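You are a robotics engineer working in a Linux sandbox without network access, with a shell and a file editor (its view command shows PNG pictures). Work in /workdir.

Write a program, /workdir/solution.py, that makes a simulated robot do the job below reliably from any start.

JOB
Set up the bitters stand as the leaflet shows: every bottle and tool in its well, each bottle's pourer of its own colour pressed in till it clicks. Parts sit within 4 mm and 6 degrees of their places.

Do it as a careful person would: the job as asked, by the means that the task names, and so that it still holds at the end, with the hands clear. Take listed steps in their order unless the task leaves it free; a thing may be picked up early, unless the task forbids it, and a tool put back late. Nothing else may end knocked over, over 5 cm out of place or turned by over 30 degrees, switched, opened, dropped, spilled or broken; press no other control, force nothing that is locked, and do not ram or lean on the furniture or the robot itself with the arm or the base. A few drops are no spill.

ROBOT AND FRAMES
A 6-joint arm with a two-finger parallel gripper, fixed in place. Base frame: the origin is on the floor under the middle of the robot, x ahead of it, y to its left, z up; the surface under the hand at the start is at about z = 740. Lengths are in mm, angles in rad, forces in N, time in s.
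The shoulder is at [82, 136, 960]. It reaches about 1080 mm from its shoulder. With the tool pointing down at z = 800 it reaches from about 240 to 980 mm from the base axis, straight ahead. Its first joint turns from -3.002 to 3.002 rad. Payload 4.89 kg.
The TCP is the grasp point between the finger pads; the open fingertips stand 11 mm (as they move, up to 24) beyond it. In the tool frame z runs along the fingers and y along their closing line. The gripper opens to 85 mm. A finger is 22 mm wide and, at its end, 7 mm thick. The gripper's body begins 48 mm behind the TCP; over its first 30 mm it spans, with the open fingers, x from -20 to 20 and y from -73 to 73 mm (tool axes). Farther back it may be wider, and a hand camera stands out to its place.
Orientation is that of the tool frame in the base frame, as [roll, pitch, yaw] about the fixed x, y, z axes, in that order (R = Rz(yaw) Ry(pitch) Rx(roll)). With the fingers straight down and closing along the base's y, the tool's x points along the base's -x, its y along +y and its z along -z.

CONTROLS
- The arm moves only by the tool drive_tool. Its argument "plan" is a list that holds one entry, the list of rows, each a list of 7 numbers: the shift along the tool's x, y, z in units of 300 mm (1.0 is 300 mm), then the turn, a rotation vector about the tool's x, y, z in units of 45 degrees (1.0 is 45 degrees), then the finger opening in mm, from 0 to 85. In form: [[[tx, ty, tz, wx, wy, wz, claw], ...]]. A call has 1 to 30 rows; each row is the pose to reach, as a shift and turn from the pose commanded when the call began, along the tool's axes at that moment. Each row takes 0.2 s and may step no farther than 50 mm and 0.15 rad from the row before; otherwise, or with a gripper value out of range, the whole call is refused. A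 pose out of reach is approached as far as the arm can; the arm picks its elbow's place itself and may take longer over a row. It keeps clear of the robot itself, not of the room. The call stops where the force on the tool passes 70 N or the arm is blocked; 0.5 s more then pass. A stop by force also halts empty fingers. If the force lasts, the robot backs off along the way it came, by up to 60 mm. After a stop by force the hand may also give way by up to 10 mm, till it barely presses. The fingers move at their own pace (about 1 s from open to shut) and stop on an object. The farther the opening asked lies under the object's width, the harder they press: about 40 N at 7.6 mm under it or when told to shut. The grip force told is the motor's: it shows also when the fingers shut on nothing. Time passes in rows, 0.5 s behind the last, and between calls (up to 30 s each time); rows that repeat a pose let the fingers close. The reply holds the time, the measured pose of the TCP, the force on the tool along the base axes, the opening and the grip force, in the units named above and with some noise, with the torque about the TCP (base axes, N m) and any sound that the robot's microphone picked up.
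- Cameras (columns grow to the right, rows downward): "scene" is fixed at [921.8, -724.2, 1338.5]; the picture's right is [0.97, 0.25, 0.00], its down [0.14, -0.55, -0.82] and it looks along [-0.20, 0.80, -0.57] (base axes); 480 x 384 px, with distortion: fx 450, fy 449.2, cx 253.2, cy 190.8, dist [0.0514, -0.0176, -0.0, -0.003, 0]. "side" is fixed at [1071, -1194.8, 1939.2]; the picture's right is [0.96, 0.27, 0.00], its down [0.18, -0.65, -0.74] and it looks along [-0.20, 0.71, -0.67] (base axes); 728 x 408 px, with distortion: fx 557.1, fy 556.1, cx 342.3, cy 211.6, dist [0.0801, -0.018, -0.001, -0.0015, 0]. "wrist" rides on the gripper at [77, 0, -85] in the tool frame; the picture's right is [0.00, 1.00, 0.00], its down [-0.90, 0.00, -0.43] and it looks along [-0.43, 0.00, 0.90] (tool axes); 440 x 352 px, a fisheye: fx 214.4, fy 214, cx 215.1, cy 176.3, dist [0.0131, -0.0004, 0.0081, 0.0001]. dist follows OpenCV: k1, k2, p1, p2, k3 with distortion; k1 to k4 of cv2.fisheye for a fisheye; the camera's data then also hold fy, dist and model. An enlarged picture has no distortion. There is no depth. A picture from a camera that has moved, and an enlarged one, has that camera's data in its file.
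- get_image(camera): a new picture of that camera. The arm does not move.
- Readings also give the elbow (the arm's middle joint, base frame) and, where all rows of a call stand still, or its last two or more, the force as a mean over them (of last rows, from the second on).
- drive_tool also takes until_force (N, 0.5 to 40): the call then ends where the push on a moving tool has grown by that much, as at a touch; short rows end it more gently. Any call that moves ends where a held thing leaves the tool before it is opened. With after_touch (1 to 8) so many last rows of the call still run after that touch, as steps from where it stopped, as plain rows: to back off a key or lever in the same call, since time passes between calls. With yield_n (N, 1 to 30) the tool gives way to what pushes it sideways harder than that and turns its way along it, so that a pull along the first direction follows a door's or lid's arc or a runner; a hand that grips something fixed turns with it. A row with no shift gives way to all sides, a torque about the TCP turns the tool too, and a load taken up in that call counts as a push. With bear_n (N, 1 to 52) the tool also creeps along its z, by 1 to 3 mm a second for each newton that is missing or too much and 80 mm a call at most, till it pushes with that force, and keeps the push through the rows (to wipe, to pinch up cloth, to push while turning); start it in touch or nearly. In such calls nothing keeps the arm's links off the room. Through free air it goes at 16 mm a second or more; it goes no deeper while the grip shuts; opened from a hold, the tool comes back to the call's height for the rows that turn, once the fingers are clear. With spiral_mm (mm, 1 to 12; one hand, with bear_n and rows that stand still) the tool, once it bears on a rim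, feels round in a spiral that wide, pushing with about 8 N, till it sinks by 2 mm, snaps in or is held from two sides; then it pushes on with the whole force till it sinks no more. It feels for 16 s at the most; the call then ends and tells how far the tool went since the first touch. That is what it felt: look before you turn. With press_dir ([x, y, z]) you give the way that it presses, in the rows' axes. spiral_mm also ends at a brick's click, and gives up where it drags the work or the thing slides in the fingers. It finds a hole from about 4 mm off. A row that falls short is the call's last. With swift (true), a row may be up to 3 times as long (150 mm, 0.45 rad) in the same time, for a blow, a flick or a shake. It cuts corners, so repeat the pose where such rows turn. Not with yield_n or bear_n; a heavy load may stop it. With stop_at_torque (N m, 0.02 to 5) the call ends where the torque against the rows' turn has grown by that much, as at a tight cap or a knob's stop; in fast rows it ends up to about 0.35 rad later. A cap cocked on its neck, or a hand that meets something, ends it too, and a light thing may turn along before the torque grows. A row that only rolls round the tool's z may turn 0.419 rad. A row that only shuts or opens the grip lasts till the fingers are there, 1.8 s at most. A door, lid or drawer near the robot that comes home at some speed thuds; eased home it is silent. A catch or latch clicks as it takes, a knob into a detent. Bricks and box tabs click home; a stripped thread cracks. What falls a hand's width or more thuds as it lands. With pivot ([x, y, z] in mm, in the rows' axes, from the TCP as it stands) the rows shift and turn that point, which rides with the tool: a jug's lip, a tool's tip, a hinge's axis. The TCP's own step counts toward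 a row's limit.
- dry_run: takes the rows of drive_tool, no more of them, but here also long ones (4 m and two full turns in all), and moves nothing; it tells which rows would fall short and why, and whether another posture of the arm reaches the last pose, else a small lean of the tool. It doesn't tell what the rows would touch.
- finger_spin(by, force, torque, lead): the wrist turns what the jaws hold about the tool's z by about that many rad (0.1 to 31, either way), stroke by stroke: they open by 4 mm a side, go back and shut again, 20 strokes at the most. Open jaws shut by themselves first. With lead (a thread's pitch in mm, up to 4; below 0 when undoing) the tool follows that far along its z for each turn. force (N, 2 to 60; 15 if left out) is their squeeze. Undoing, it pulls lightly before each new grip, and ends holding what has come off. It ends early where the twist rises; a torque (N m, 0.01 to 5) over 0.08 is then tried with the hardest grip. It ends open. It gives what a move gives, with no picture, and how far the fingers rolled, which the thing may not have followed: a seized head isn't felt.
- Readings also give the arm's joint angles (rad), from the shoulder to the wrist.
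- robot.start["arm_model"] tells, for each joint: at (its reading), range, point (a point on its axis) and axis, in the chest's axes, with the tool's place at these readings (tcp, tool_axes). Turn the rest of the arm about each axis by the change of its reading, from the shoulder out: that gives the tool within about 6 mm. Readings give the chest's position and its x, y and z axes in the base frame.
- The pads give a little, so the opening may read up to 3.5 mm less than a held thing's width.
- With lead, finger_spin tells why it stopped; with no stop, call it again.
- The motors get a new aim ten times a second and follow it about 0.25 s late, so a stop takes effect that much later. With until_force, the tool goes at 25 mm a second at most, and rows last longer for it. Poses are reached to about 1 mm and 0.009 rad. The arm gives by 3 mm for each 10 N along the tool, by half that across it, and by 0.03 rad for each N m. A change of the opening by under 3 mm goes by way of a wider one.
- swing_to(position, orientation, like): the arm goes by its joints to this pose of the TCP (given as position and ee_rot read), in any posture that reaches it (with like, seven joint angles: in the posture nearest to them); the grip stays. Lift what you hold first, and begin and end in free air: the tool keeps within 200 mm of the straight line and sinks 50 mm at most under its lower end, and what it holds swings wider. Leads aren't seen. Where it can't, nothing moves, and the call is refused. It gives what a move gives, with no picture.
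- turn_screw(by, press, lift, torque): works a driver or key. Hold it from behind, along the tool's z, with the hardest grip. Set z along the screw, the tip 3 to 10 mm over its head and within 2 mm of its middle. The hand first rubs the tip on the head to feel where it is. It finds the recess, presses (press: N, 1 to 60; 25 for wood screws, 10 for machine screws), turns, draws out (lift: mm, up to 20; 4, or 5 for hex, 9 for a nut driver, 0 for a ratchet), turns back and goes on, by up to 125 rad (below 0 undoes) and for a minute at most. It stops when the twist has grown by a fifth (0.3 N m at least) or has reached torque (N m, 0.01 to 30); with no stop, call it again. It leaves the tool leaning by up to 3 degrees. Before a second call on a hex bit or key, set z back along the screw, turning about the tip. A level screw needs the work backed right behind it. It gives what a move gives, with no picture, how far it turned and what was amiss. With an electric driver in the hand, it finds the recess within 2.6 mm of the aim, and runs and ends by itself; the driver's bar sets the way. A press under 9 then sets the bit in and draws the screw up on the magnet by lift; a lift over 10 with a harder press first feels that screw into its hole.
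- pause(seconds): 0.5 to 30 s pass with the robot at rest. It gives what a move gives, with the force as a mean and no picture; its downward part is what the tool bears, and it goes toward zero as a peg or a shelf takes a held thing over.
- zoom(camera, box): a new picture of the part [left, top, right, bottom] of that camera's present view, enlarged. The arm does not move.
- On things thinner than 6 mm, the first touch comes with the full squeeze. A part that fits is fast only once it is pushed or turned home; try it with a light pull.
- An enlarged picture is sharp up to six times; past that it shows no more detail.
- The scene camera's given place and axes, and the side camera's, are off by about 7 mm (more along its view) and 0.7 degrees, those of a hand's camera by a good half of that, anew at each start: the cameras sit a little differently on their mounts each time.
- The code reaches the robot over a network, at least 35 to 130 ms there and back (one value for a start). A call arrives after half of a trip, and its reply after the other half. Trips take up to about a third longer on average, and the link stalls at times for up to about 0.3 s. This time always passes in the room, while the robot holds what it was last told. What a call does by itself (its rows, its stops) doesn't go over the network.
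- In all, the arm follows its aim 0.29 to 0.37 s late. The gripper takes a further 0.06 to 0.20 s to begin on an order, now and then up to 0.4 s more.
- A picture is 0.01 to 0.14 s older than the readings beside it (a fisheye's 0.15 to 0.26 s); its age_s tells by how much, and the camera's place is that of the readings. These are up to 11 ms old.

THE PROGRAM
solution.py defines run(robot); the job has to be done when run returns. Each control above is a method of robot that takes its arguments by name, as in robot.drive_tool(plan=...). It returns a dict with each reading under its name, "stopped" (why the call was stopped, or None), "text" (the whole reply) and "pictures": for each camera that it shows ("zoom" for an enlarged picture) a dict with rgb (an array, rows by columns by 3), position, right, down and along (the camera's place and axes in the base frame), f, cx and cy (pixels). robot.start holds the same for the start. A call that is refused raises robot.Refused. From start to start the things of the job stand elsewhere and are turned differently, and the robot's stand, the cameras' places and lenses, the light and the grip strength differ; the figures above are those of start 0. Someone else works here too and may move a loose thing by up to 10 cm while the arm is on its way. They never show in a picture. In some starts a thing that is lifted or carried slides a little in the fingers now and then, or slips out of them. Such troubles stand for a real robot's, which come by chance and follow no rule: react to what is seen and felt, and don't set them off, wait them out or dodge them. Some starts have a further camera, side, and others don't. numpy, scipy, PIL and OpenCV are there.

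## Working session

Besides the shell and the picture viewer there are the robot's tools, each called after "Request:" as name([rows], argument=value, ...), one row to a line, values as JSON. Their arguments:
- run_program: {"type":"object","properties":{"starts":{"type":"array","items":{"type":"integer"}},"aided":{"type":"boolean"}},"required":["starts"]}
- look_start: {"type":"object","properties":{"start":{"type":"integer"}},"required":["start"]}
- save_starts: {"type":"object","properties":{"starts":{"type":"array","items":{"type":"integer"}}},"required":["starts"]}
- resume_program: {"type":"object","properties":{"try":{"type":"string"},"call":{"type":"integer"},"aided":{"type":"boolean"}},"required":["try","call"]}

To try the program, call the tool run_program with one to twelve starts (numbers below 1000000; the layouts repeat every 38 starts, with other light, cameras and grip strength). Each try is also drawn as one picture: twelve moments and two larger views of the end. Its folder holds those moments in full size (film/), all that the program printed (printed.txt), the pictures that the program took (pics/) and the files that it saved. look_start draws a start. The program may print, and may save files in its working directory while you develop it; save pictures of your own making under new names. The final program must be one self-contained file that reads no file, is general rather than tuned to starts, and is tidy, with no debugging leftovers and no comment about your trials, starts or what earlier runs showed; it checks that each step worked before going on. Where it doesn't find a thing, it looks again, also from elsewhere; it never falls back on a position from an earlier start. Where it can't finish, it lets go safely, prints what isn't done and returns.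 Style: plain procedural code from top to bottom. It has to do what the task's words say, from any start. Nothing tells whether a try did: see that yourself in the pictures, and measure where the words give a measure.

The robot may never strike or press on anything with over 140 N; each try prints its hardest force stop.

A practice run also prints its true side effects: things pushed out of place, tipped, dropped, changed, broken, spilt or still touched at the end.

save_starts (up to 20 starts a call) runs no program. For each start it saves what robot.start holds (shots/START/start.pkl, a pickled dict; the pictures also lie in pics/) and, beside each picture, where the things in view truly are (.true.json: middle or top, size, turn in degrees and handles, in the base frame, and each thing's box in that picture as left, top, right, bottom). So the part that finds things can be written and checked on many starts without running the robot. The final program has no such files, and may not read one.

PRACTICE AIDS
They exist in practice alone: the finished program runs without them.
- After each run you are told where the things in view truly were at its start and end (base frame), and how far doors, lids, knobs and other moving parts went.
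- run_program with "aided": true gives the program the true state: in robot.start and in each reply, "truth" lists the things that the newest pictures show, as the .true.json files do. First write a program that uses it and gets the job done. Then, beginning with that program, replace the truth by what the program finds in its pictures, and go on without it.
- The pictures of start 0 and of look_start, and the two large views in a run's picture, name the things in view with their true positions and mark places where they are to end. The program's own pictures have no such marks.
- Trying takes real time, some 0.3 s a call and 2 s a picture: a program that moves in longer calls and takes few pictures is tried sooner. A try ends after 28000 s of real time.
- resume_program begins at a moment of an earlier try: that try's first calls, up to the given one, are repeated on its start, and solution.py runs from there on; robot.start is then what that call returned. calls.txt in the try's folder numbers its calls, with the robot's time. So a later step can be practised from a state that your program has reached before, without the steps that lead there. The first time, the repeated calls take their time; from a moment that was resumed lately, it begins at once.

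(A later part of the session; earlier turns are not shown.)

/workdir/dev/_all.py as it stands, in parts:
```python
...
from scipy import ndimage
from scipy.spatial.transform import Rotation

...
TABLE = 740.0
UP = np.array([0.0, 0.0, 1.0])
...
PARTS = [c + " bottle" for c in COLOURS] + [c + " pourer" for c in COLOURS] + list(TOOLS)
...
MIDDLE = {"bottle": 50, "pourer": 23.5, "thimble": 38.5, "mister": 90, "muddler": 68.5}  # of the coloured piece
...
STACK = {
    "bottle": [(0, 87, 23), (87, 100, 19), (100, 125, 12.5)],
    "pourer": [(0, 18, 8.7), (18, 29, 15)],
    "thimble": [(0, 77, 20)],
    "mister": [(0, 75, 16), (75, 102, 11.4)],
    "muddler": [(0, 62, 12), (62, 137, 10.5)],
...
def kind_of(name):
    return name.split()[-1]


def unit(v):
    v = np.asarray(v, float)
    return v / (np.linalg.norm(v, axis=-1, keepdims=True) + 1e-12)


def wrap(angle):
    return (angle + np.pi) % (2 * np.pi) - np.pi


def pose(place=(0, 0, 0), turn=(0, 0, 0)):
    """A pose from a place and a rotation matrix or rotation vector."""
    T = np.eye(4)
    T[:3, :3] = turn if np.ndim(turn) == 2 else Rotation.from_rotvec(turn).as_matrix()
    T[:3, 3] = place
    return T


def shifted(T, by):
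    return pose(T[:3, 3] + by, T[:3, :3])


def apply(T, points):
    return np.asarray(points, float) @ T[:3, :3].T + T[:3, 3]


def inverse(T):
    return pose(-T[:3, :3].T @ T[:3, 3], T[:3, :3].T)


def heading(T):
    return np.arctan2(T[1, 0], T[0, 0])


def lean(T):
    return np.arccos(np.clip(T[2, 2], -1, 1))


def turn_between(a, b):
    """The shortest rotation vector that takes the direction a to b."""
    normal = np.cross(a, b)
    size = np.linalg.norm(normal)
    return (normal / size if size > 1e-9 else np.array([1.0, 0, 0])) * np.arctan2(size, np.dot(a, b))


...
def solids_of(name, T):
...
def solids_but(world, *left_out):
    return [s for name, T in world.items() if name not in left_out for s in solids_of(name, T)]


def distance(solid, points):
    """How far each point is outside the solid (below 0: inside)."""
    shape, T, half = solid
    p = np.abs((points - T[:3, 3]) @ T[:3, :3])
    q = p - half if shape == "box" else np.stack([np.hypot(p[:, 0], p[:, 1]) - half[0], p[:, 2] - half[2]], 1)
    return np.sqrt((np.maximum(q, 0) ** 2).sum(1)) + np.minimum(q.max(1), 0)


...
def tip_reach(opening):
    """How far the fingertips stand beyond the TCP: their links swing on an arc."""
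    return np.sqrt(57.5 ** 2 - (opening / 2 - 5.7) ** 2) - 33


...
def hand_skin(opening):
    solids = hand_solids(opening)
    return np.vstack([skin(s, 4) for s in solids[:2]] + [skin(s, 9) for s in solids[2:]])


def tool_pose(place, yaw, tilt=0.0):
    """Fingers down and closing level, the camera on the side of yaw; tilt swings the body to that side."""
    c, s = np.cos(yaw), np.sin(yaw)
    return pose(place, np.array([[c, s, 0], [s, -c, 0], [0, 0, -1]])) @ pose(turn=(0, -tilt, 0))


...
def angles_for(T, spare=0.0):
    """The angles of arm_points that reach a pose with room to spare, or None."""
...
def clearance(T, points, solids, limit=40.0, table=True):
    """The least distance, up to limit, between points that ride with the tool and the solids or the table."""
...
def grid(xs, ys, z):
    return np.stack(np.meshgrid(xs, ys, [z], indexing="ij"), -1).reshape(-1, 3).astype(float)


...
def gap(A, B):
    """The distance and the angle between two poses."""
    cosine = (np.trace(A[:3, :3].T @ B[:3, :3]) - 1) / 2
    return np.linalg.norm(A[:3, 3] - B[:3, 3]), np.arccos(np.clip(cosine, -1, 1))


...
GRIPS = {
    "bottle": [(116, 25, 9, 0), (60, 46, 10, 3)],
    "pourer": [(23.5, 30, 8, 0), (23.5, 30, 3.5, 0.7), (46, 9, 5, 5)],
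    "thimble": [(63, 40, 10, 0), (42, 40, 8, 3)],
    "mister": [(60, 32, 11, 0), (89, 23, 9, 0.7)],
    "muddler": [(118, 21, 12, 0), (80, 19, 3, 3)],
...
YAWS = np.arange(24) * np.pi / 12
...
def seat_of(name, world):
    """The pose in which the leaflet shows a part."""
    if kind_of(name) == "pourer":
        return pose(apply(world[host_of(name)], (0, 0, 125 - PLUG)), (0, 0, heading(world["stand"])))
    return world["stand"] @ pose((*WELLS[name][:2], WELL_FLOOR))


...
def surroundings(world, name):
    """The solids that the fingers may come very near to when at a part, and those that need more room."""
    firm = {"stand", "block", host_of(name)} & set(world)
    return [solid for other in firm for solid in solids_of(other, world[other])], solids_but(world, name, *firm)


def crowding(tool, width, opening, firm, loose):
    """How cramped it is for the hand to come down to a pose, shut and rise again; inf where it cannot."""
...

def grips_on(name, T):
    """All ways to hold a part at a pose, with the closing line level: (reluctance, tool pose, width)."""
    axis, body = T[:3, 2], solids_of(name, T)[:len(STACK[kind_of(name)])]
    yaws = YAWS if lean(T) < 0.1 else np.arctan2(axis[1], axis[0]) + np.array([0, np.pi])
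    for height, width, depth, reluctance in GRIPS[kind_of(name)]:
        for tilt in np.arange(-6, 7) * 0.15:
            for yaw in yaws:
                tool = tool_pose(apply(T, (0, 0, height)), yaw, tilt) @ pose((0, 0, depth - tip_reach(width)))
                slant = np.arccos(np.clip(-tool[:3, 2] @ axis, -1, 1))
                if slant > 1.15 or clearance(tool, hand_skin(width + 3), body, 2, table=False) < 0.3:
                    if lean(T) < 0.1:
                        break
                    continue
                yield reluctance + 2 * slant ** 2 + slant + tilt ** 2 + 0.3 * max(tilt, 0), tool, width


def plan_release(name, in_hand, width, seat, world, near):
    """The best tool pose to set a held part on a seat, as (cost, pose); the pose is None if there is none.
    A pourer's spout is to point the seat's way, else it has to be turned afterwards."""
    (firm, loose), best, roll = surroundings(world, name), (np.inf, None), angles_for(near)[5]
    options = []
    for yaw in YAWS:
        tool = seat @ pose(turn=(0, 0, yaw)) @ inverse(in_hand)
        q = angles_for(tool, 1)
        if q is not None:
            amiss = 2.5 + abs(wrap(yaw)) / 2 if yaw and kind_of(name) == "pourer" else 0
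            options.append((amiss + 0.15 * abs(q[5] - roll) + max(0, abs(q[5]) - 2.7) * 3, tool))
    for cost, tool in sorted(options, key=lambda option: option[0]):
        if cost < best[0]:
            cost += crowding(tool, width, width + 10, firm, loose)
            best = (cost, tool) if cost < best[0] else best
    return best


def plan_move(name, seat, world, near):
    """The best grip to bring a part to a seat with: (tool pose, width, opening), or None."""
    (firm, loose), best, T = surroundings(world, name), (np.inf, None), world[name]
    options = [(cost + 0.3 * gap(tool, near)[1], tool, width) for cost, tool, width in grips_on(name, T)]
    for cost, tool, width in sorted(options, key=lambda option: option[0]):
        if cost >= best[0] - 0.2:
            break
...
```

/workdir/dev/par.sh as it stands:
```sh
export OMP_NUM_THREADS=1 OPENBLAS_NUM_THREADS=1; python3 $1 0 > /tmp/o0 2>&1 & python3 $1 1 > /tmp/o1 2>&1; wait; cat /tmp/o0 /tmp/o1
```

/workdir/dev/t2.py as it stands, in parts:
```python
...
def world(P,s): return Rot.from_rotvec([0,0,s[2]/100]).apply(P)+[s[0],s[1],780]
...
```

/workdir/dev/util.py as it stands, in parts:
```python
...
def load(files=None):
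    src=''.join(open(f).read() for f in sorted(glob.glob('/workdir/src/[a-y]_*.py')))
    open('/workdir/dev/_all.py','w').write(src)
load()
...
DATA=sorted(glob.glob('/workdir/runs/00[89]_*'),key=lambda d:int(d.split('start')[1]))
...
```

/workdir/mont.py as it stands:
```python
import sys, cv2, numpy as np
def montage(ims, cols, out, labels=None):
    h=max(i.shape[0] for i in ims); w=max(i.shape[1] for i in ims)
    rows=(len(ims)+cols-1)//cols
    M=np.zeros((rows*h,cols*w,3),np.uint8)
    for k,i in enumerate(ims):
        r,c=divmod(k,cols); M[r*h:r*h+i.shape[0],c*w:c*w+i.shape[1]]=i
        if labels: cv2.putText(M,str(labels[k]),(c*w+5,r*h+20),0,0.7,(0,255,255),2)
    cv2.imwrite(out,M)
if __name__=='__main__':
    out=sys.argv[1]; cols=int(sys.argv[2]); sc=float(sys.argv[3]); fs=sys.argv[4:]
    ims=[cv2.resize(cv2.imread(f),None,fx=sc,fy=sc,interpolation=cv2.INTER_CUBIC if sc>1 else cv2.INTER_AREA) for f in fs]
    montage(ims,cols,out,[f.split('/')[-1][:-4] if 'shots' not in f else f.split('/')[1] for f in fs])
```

View /workdir/v/a.png

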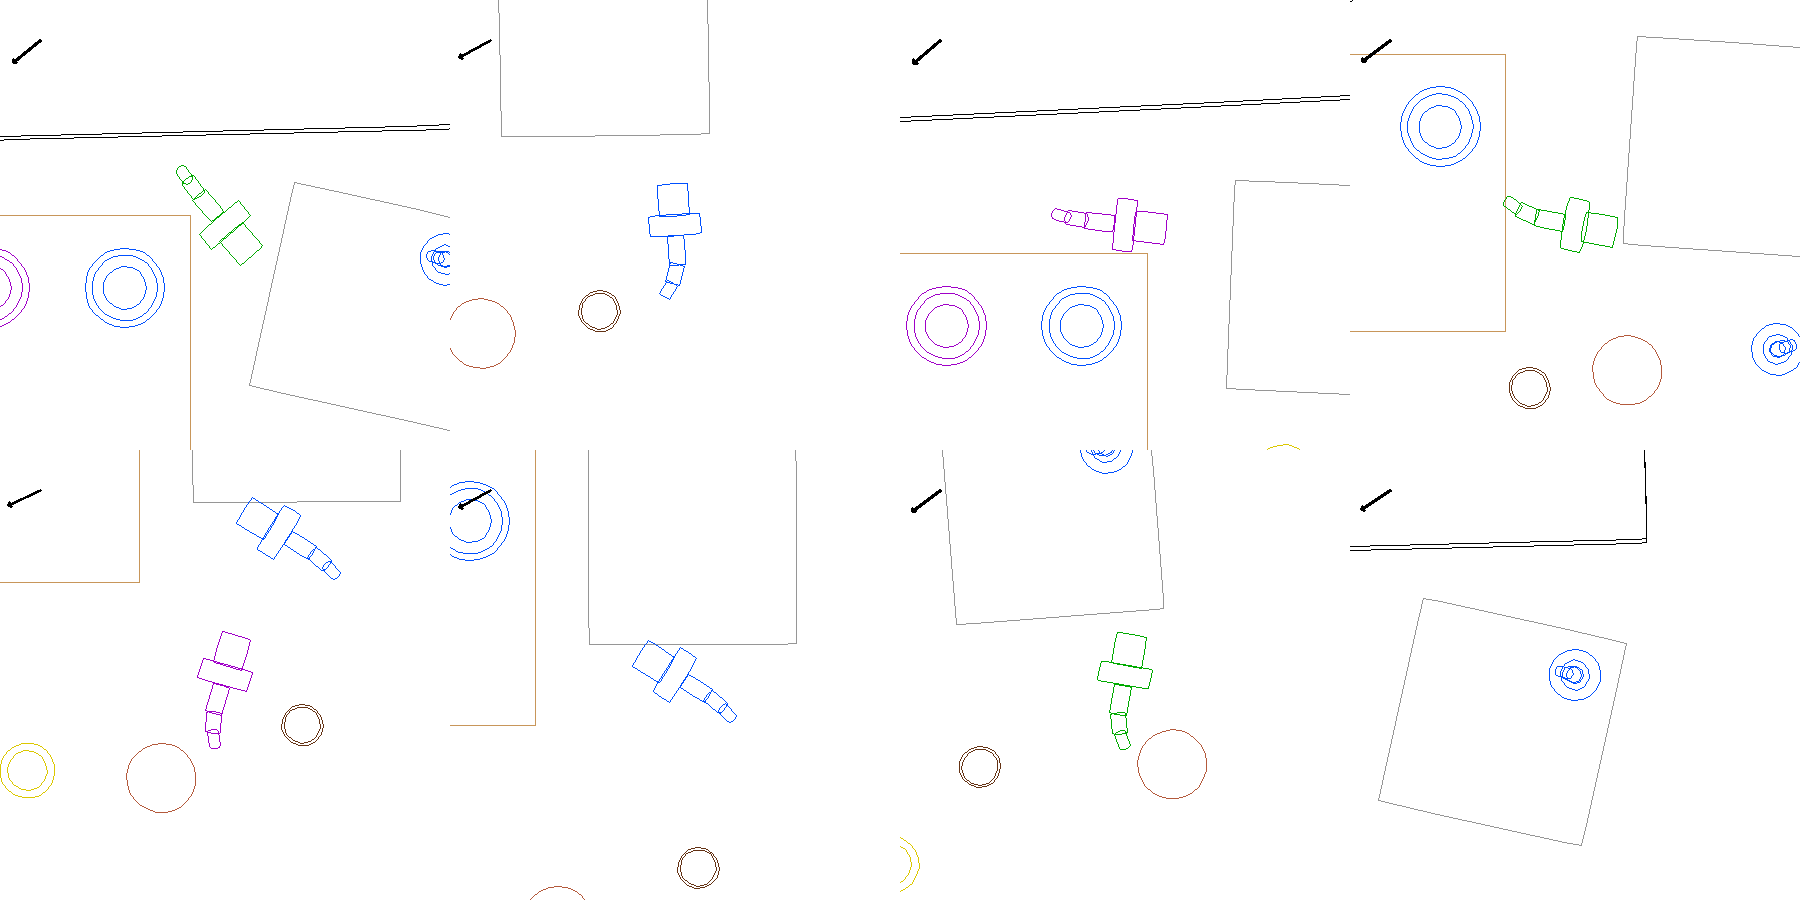

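```bash
cd /workdir && python3 - <<'E'
s=open('src/f_plans.py').read()
s=s.replace('(46, 9, 5, 5)]','(46, 9, 5, 5), (6, 17, 5, 4)]')
a=s.index('def grips_on')
s=s[:a]+'''def grips_on(name, T):
    """All ways to hold a part at a pose, with the closing line level: (reluctance, tool pose, width)."""
    axis, body = T[:3, 2], solids_of(name, T)[:len(STACK[kind_of(name)])]
    yaws = YAWS if lean(T) < 0.1 else np.arctan2(axis[1], axis[0]) + np.array([0, np.pi])
    for height, width, depth, reluctance in GRIPS[kind_of(name)]:
        for tilt in np.arange(-6, 7) * 0.15:
            tools = [tool_pose(apply(T, (0, 0, height)), yaw, tilt) @ pose((0, 0, depth - tip_reach(width)))
                     for yaw in yaws]
            fits = [clearance(tool, hand_skin(width + 3), body, 2, table=False) > 0.3 for tool in tools[:2]]
            for k, tool in enumerate(tools):
                if fits[k % 2]:
                    yield reluctance + tilt ** 2 + 0.3 * max(tilt, 0), tool, width


def seats_for(name, world):
    """The part's seat in every turn, as (cost, pose); a pourer that points elsewhere must be turned afterwards."""
    return [(2.5 + abs(wrap(yaw)) / 2 if yaw and kind_of(name) == "pourer" else 0,
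             seat_of(name, world) @ pose(turn=(0, 0, yaw))) for yaw in YAWS]


def plan_release(name, in_hand, width, seats, world, near):
    """The best of the seats for a held part, as (cost, seat); the seat is None if none will do."""
    (firm, loose), best, roll = surroundings(world, name), (np.inf, None), angles_for(near)[5]
    options = []
    for cost, seat in seats:
        q = angles_for(seat @ inverse(in_hand), 1)
        if q is not None:
            options.append((cost + 0.15 * abs(q[5] - roll) + 3 * max(0, abs(q[5]) - 2.7), seat))
    for cost, seat in sorted(options, key=lambda option: option[0]):
        if cost < best[0] - 0.9:
            cost += crowding(seat @ inverse(in_hand), width, width + 10, firm, loose)
            best = (cost, seat) if cost < best[0] else best
    return best


def plan_move(name, seats, world, near):
    """The best grip to bring a part to one of the seats: (cost, tool pose, width, opening), or None."""
    (firm, loose), best, T, options = surroundings(world, name), (np.inf,), world[name], []
    for cost, tool, width in grips_on(name, T) if seats else ():
        slant = np.pi - lean(seats[0][1] @ inverse(T) @ tool)
        if slant < 1.15 and angles_for(tool, 1) is not None:
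            options.append((cost + slant + 2 * slant ** 2 + 0.5 * gap(tool, near)[1], tool, width))
    for cost, tool, width in sorted(options, key=lambda option: option[0]):
        for spare, penalty in ((18, 0), (11, 0.5), (6, 1.5)):
            if cost + penalty < best[0] - 1.1:
                total = cost + penalty + crowding(tool, width, width + spare, firm, loose)
                if total < best[0] - 0.3:
                    total += plan_release(name, inverse(tool) @ T, width, seats, world, tool)[0]
                    best = (total, tool, width, width + spare) if total < best[0] else best
    return best if np.isfinite(best[0]) else None


def free_spots(name, world, ground):
    """Open places on the table, well apart, the most open first; ground holds points known to be on it."""
    points = grid(np.arange(200, 1000, 10), np.arange(-700, 700, 10), TABLE + 10)
    hull = cv2.convexHull(np.array(ground, np.float32)[:, :2])
    points = points[[cv2.pointPolygonTest(hull, point[:2], True) > 5 for point in points]]
    room = np.min([distance(solid, points + z * UP) for solid in solids_but(world, name) for z in (0, 90)], 0)
    worth = np.minimum(room, 80) - np.abs(np.linalg.norm(points[:, :2], axis=1) - 620) / 15
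    spots = []
    for k in np.argsort(-worth):
        if room[k] > 36 and len(spots) < 5 and all(np.linalg.norm(points[k] - spot) > 60 for spot in spots):
            spots.append(points[k])
    return spots


def seats_aside(name, world, ground, shunned=None):
    """Free spots to put a part down on as it stands or lies now, from which it can go on to its seat."""
    T, kind, seats = world[name], kind_of(name), []
    if lean(T) < 0.1:
        resting = pose(turn=T[:3, :3])
    else:
        resting = pose(max(radius for _, _, radius in STACK[kind]) * UP,
                       turn_between(T[:3, 2], unit(T[:3, 2] * [1, 1, 0]))) @ pose(turn=T[:3, :3]) @ pose(-MIDDLE[kind] * UP)
    for rank, spot in enumerate(free_spots(name, world, ground)):
        if shunned is not None and np.linalg.norm((spot - shunned)[:2]) < 170:
            continue
        for yaw in YAWS[::2]:
            seat = pose((spot[0], spot[1], TABLE), (0, 0, yaw)) @ resting
            onward = (0,) if lean(T) < 0.1 else plan_move(name, seats_for(name, world), {**world, name: seat}, tool_pose(spot, np.pi))
            if onward:
                seats.append((0.3 * rank + onward[0] / 2, seat))
        if len(seats) > 12:
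            break
    least = min([cost for cost, _ in seats], default=0)
    return [(cost - least, seat) for cost, seat in seats]
'''
open('src/f_plans.py','w').write(s)
E
cd dev && cat > t7.py <<'E'
from util import *
import _all,os
ORDER=[PARTS[i] for i in (0,1,2,3,4,5,6,7,10,9,8)]
def desc(n,p,seats,W):
    c,tool,w,op=p; ih=inverse(tool)@W[n]; _,seat=plan_release(n,ih,w,seats,W,tool)
    return seat,f'\n   {n} cost {c:.1f} lean {np.degrees(lean(W[n])):.0f} w{w}+{op-w} tilt {180-np.degrees(lean(tool)):.0f} {180-np.degrees(lean(seat@inverse(ih))):.0f} twist {np.degrees(wrap(heading(seat)-heading(W["stand"]))):.0f} at {seat[:2,3].round()}'
for d in DATA[int(sys.argv[1])::2]:
    W=pickle.load(open(d+'/W2.pkl','rb')); ground=[T[:3,3] for n,T in W.items() if n!='leaflet']
    near=tool_pose((600,0,1000),np.pi); o=[]; t0=time.time()
    for n in ORDER:
        seats=seats_for(n,W); p=plan_move(n,seats,W,near)
        if p is None:
            A=seats_aside(n,W,ground); p=plan_move(n,A,W,near)
            if p is None: o.append(f'\n   {n} NONE {len(A)}')
            else:
                seat,t=desc(n,p,A,W); W[n]=seat; o.append(t+' ASIDE'); p=plan_move(n,seats,W,near)
        if p and p[0]>4: o.append(desc(n,p,seats,W)[1])
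        W[n]=seat_of(n,W)
    print(d.split('start')[1],round(time.time()-t0),*o)
E
sh par.sh t7.py
```

```text
0 12 
   purple pourer cost 7.6 lean 66 w30+18 tilt 17 49 twist 75 at [839.  82.]
3 7
Traceback (most recent call last):
  File "/workdir/dev/t7.py", line 13, in <module>
    A=seats_aside(n,W,ground); p=plan_move(n,A,W,near)
  File "/workdir/dev/_all.py", line 1183, in seats_aside
    for rank, spot in enumerate(free_spots(name, world, ground)):
                                ~~~~~~~~~~^^^^^^^^^^^^^^^^^^^^^
  File "/workdir/dev/_all.py", line 1164, in free_spots
    hull = cv2.convexHull(np.array(ground, np.float32)[:, :2])
cv2.error: OpenCV(4.12.0) /io/opencv/modules/imgproc/src/convhull.cpp:143: error: (-215:Assertion failed) total >= 0 && (depth == CV_32F || depth == CV_32S) in function 'convexHull'

Traceback (most recent call last):
  File "/workdir/dev/t7.py", line 13, in <module>
    A=seats_aside(n,W,ground); p=plan_move(n,A,W,near)
  File "/workdir/dev/_all.py", line 1183, in seats_aside
    for rank, spot in enumerate(free_spots(name, world, ground)):
                                ~~~~~~~~~~^^^^^^^^^^^^^^^^^^^^^
  File "/workdir/dev/_all.py", line 1164, in free_spots
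    hull = cv2.convexHull(np.array(ground, np.float32)[:, :2])
cv2.error: OpenCV(4.12.0) /io/opencv/modules/imgproc/src/convhull.cpp:143: error: (-215:Assertion failed) total >= 0 && (depth == CV_32F || depth == CV_32S) in function 'convexHull'
```

```bash
cd /workdir && wc -l src/* && grep -c "^def " dev/_all.py && grep "^def " dev/_all.py | sort | uniq -d; python3 - <<'E'
s=open('src/f_plans.py').read()
s=s.replace('''    hull = cv2.convexHull(np.array(ground, np.float32)[:, :2])
    points = points[[cv2.pointPolygonTest(hull, point[:2], True) > 5 for point in points]]
''','''    sides = ConvexHull(np.array(ground)[:, :2]).equations
    points = points[(points[:, :2] @ sides[:, :2].T + sides[:, 2]).max(1) < -5]
''')
open('src/f_plans.py','w').write(s)
s=open('src/a_geometry.py').read()
s=s.replace('from scipy.spatial.transform','from scipy.spatial import ConvexHull\nfrom scipy.spatial.transform')
open('src/a_geometry.py','w').write(s)
E
cd dev; sed -i "s#open('/workdir/dev/_all.py','w').write(src)#import os\n    if not os.path.exists('/workdir/dev/_all.py') or open('/workdir/dev/_all.py').read()!=src: open('/workdir/dev/_all.py','w').write(src)#" util.py; python3 util.py; sh par.sh t7.py
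```

```text
  283 src/a_geometry.py
   39 src/b_camera.py
  243 src/c_colours.py
  272 src/d_edges.py
  217 src/e_motion.py
  140 src/f_plans.py
 1194 total
97
0 12 
   purple pourer cost 7.6 lean 66 w30+18 tilt 17 49 twist 75 at [839.  82.]
3 7
7 36 
   purple pourer NONE 14
10 9
15 10
20 12
37 11 
   green pourer cost 6.3 lean 37 w30+18 tilt 9 46 twist 0 at [607.  89.]
2 60 
   green pourer NONE 24 
   blue pourer cost 6.4 lean 0 w9+18 tilt 26 26 twist 0 at [894. -70.]
4 61 
   blue pourer cost 0.7 lean 88 w30+18 tilt 0 2 twist -56 at [533. 255.] ASIDE 
   blue pourer cost 4.8 lean 90 w30+18 tilt 52 38 twist 0 at [753.   2.]
8 8
13 42 
   green pourer cost 1.0 lean 85 w30+18 tilt 0 5 twist -41 at [583. 262.] ASIDE 
   green pourer cost 4.6 lean 90 w30+18 tilt 52 38 twist 0 at [678.  94.]
17 19 
   purple pourer cost 3.3 lean 89 w30+11 tilt 26 25 twist 134 at [563. 209.] ASIDE 
   purple pourer cost 4.6 lean 90 w30+18 tilt 34 56 twist 0 at [708. -15.] 
   blue pourer cost 12.4 lean 89 w9+18 tilt 43 46 twist -30 at [763. -71.]
23 43 
   green pourer cost 0.9 lean 90 w30+18 tilt 9 8 twist -100 at [457. 120.] ASIDE 
   green pourer cost 6.0 lean 90 w30+18 tilt 52 38 twist 0 at [690. 159.]
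```

```bash
cd /workdir/dev && cat > t8.py <<'E'
from util import *
for k,n in ((2,'green pourer'),(7,'purple pourer')):
  for late in (0,1):
    d=[d for d in DATA if d.endswith(f'start{k}')][0]; W=pickle.load(open(d+'/W2.pkl','rb'))
    for m in PARTS[:PARTS.index(n)*late]: W[m]=seat_of(m,W)
    firm,loose=surroundings(W,n); o=[]; T=W[n]; ax=T[:3,2]
    for h,w,dp in ((23.5,30,8),(23.5,30,3.5),(46,9,5),(54,8,5),(6,17,5),(0,17,5)):
      for yaw in np.arctan2(ax[1],ax[0])+np.array([0,np.pi]):
        for tilt in np.arange(-4,5)*.15:
          for roll in (0,.2,-.2,.4,-.4):
            c=apply(T,(0,0,h)); tool=pose(c,roll*ax)@pose(-c)@tool_pose(c,yaw,tilt)@pose((0,0,dp-tip_reach(w)))
            if angles_for(tool,1) is None or apply(tool,hand_skin(w+6))[:,2].min()<742: continue
            if clearance(tool,hand_skin(w+3),solids_of(n,T)[:2],2,False)<.3: continue
            f=clearance(tool,hand_skin(w+6),firm,20,False); l=clearance(tool,hand_skin(w+6),loose,20,False)
            fv=min(clearance(shifted(tool,z*UP),hand_skin(w+6),firm+loose,20,False) for z in (10,20,40,60,90))
            o.append((min(f,l-2)-.5*abs(roll),f"h{h} tilt{np.degrees(tilt)*np.cos(yaw-np.arctan2(ax[1],ax[0])):.0f} roll{roll} f{f:.1f} l{l:.1f} v{fv:.1f}"))
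    print(k,late,' | '.join(x for _,x in sorted(o)[::-1][:7])); print('    no roll:',' | '.join([x for _,x in sorted(o)[::-1] if 'roll0 ' in x][:5]))
E
python3 t8.py
```

```text
2 0 h6 tilt-9 roll-0.2 f-0.0 l20.0 v-0.0 | h6 tilt-9 roll-0.2 f-0.0 l20.0 v-0.0 | h6 tilt0 roll0 f-0.1 l20.0 v-0.1 | h6 tilt-0 roll0 f-0.1 l20.0 v-0.1 | h6 tilt0 roll-0.2 f-0.5 l20.0 v-0.5 | h6 tilt-0 roll-0.2 f-0.5 l20.0 v-0.5 | h54 tilt17 roll0 f-1.2 l6.3 v-1.2
    no roll: h6 tilt0 roll0 f-0.1 l20.0 v-0.1 | h6 tilt-0 roll0 f-0.1 l20.0 v-0.1 | h54 tilt17 roll0 f-1.2 l6.3 v-1.2 | h6 tilt-9 roll0 f-1.3 l20.0 v-0.4 | h6 tilt-9 roll0 f-1.3 l20.0 v-0.4
2 1 h54 tilt17 roll0 f-1.2 l6.3 v-1.2 | h54 tilt26 roll-0.2 f-1.1 l1.6 v-1.1 | h6 tilt-9 roll0 f-1.3 l4.3 v-0.4 | h6 tilt-9 roll0 f-1.3 l4.3 v-0.4 | h6 tilt-9 roll-0.2 f-0.0 l-0.2 v-0.0 | h6 tilt-9 roll-0.2 f-0.0 l-0.2 v-0.0 | h54 tilt17 roll-0.2 f-2.4 l3.2 v-1.4
    no roll: h54 tilt17 roll0 f-1.2 l6.3 v-1.2 | h6 tilt-9 roll0 f-1.3 l4.3 v-0.4 | h6 tilt-9 roll0 f-1.3 l4.3 v-0.4 | h54 tilt9 roll0 f-2.3 l-0.5 v-0.9 | h54 tilt17 roll0 f-1.2 l-1.9 v-2.5
7 0 h54 tilt26 roll0.2 f3.2 l14.6 v3.3 | h54 tilt26 roll0.2 f3.2 l14.6 v3.3 | h54 tilt34 roll0.2 f2.9 l10.9 v2.9 | h54 tilt34 roll0.2 f2.9 l10.9 v2.9 | h54 tilt17 roll0.2 f2.8 l18.0 v3.8 | h54 tilt17 roll0.2 f2.8 l18.0 v3.8 | h54 tilt-9 roll0.4 f2.7 l5.9 v2.7
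    no roll: h54 tilt34 roll0 f-0.6 l20.0 v0.7 | h54 tilt34 roll0 f-0.6 l20.0 v0.7 | h54 tilt26 roll0 f-0.9 l20.0 v0.5 | h54 tilt26 roll0 f-0.9 l20.0 v0.5 | h54 tilt17 roll0 f-1.1 l20.0 v0.5
7 1 h54 tilt26 roll0.2 f3.2 l12.7 v3.3 | h54 tilt26 roll0.2 f3.2 l12.7 v3.3 | h54 tilt17 roll0.2 f2.8 l6.2 v3.8 | h54 tilt17 roll0.2 f2.8 l6.2 v3.8 | h54 tilt-9 roll0.4 f2.7 l5.9 v2.7 | h54 tilt-9 roll0.4 f2.7 l5.9 v2.7 | h54 tilt-17 roll0.4 f2.2 l7.4 v2.2
    no roll: h0 tilt-9 roll0 f-3.2 l16.1 v-3.2 | h0 tilt-9 roll0 f-3.2 l16.1 v-3.2 | h0 tilt0 roll0 f-3.2 l5.8 v-2.6 | h0 tilt-0 roll0 f-3.2 l5.8 v-2.6 | h0 tilt-34 roll0 f-3.4 l19.3 v-3.4
```

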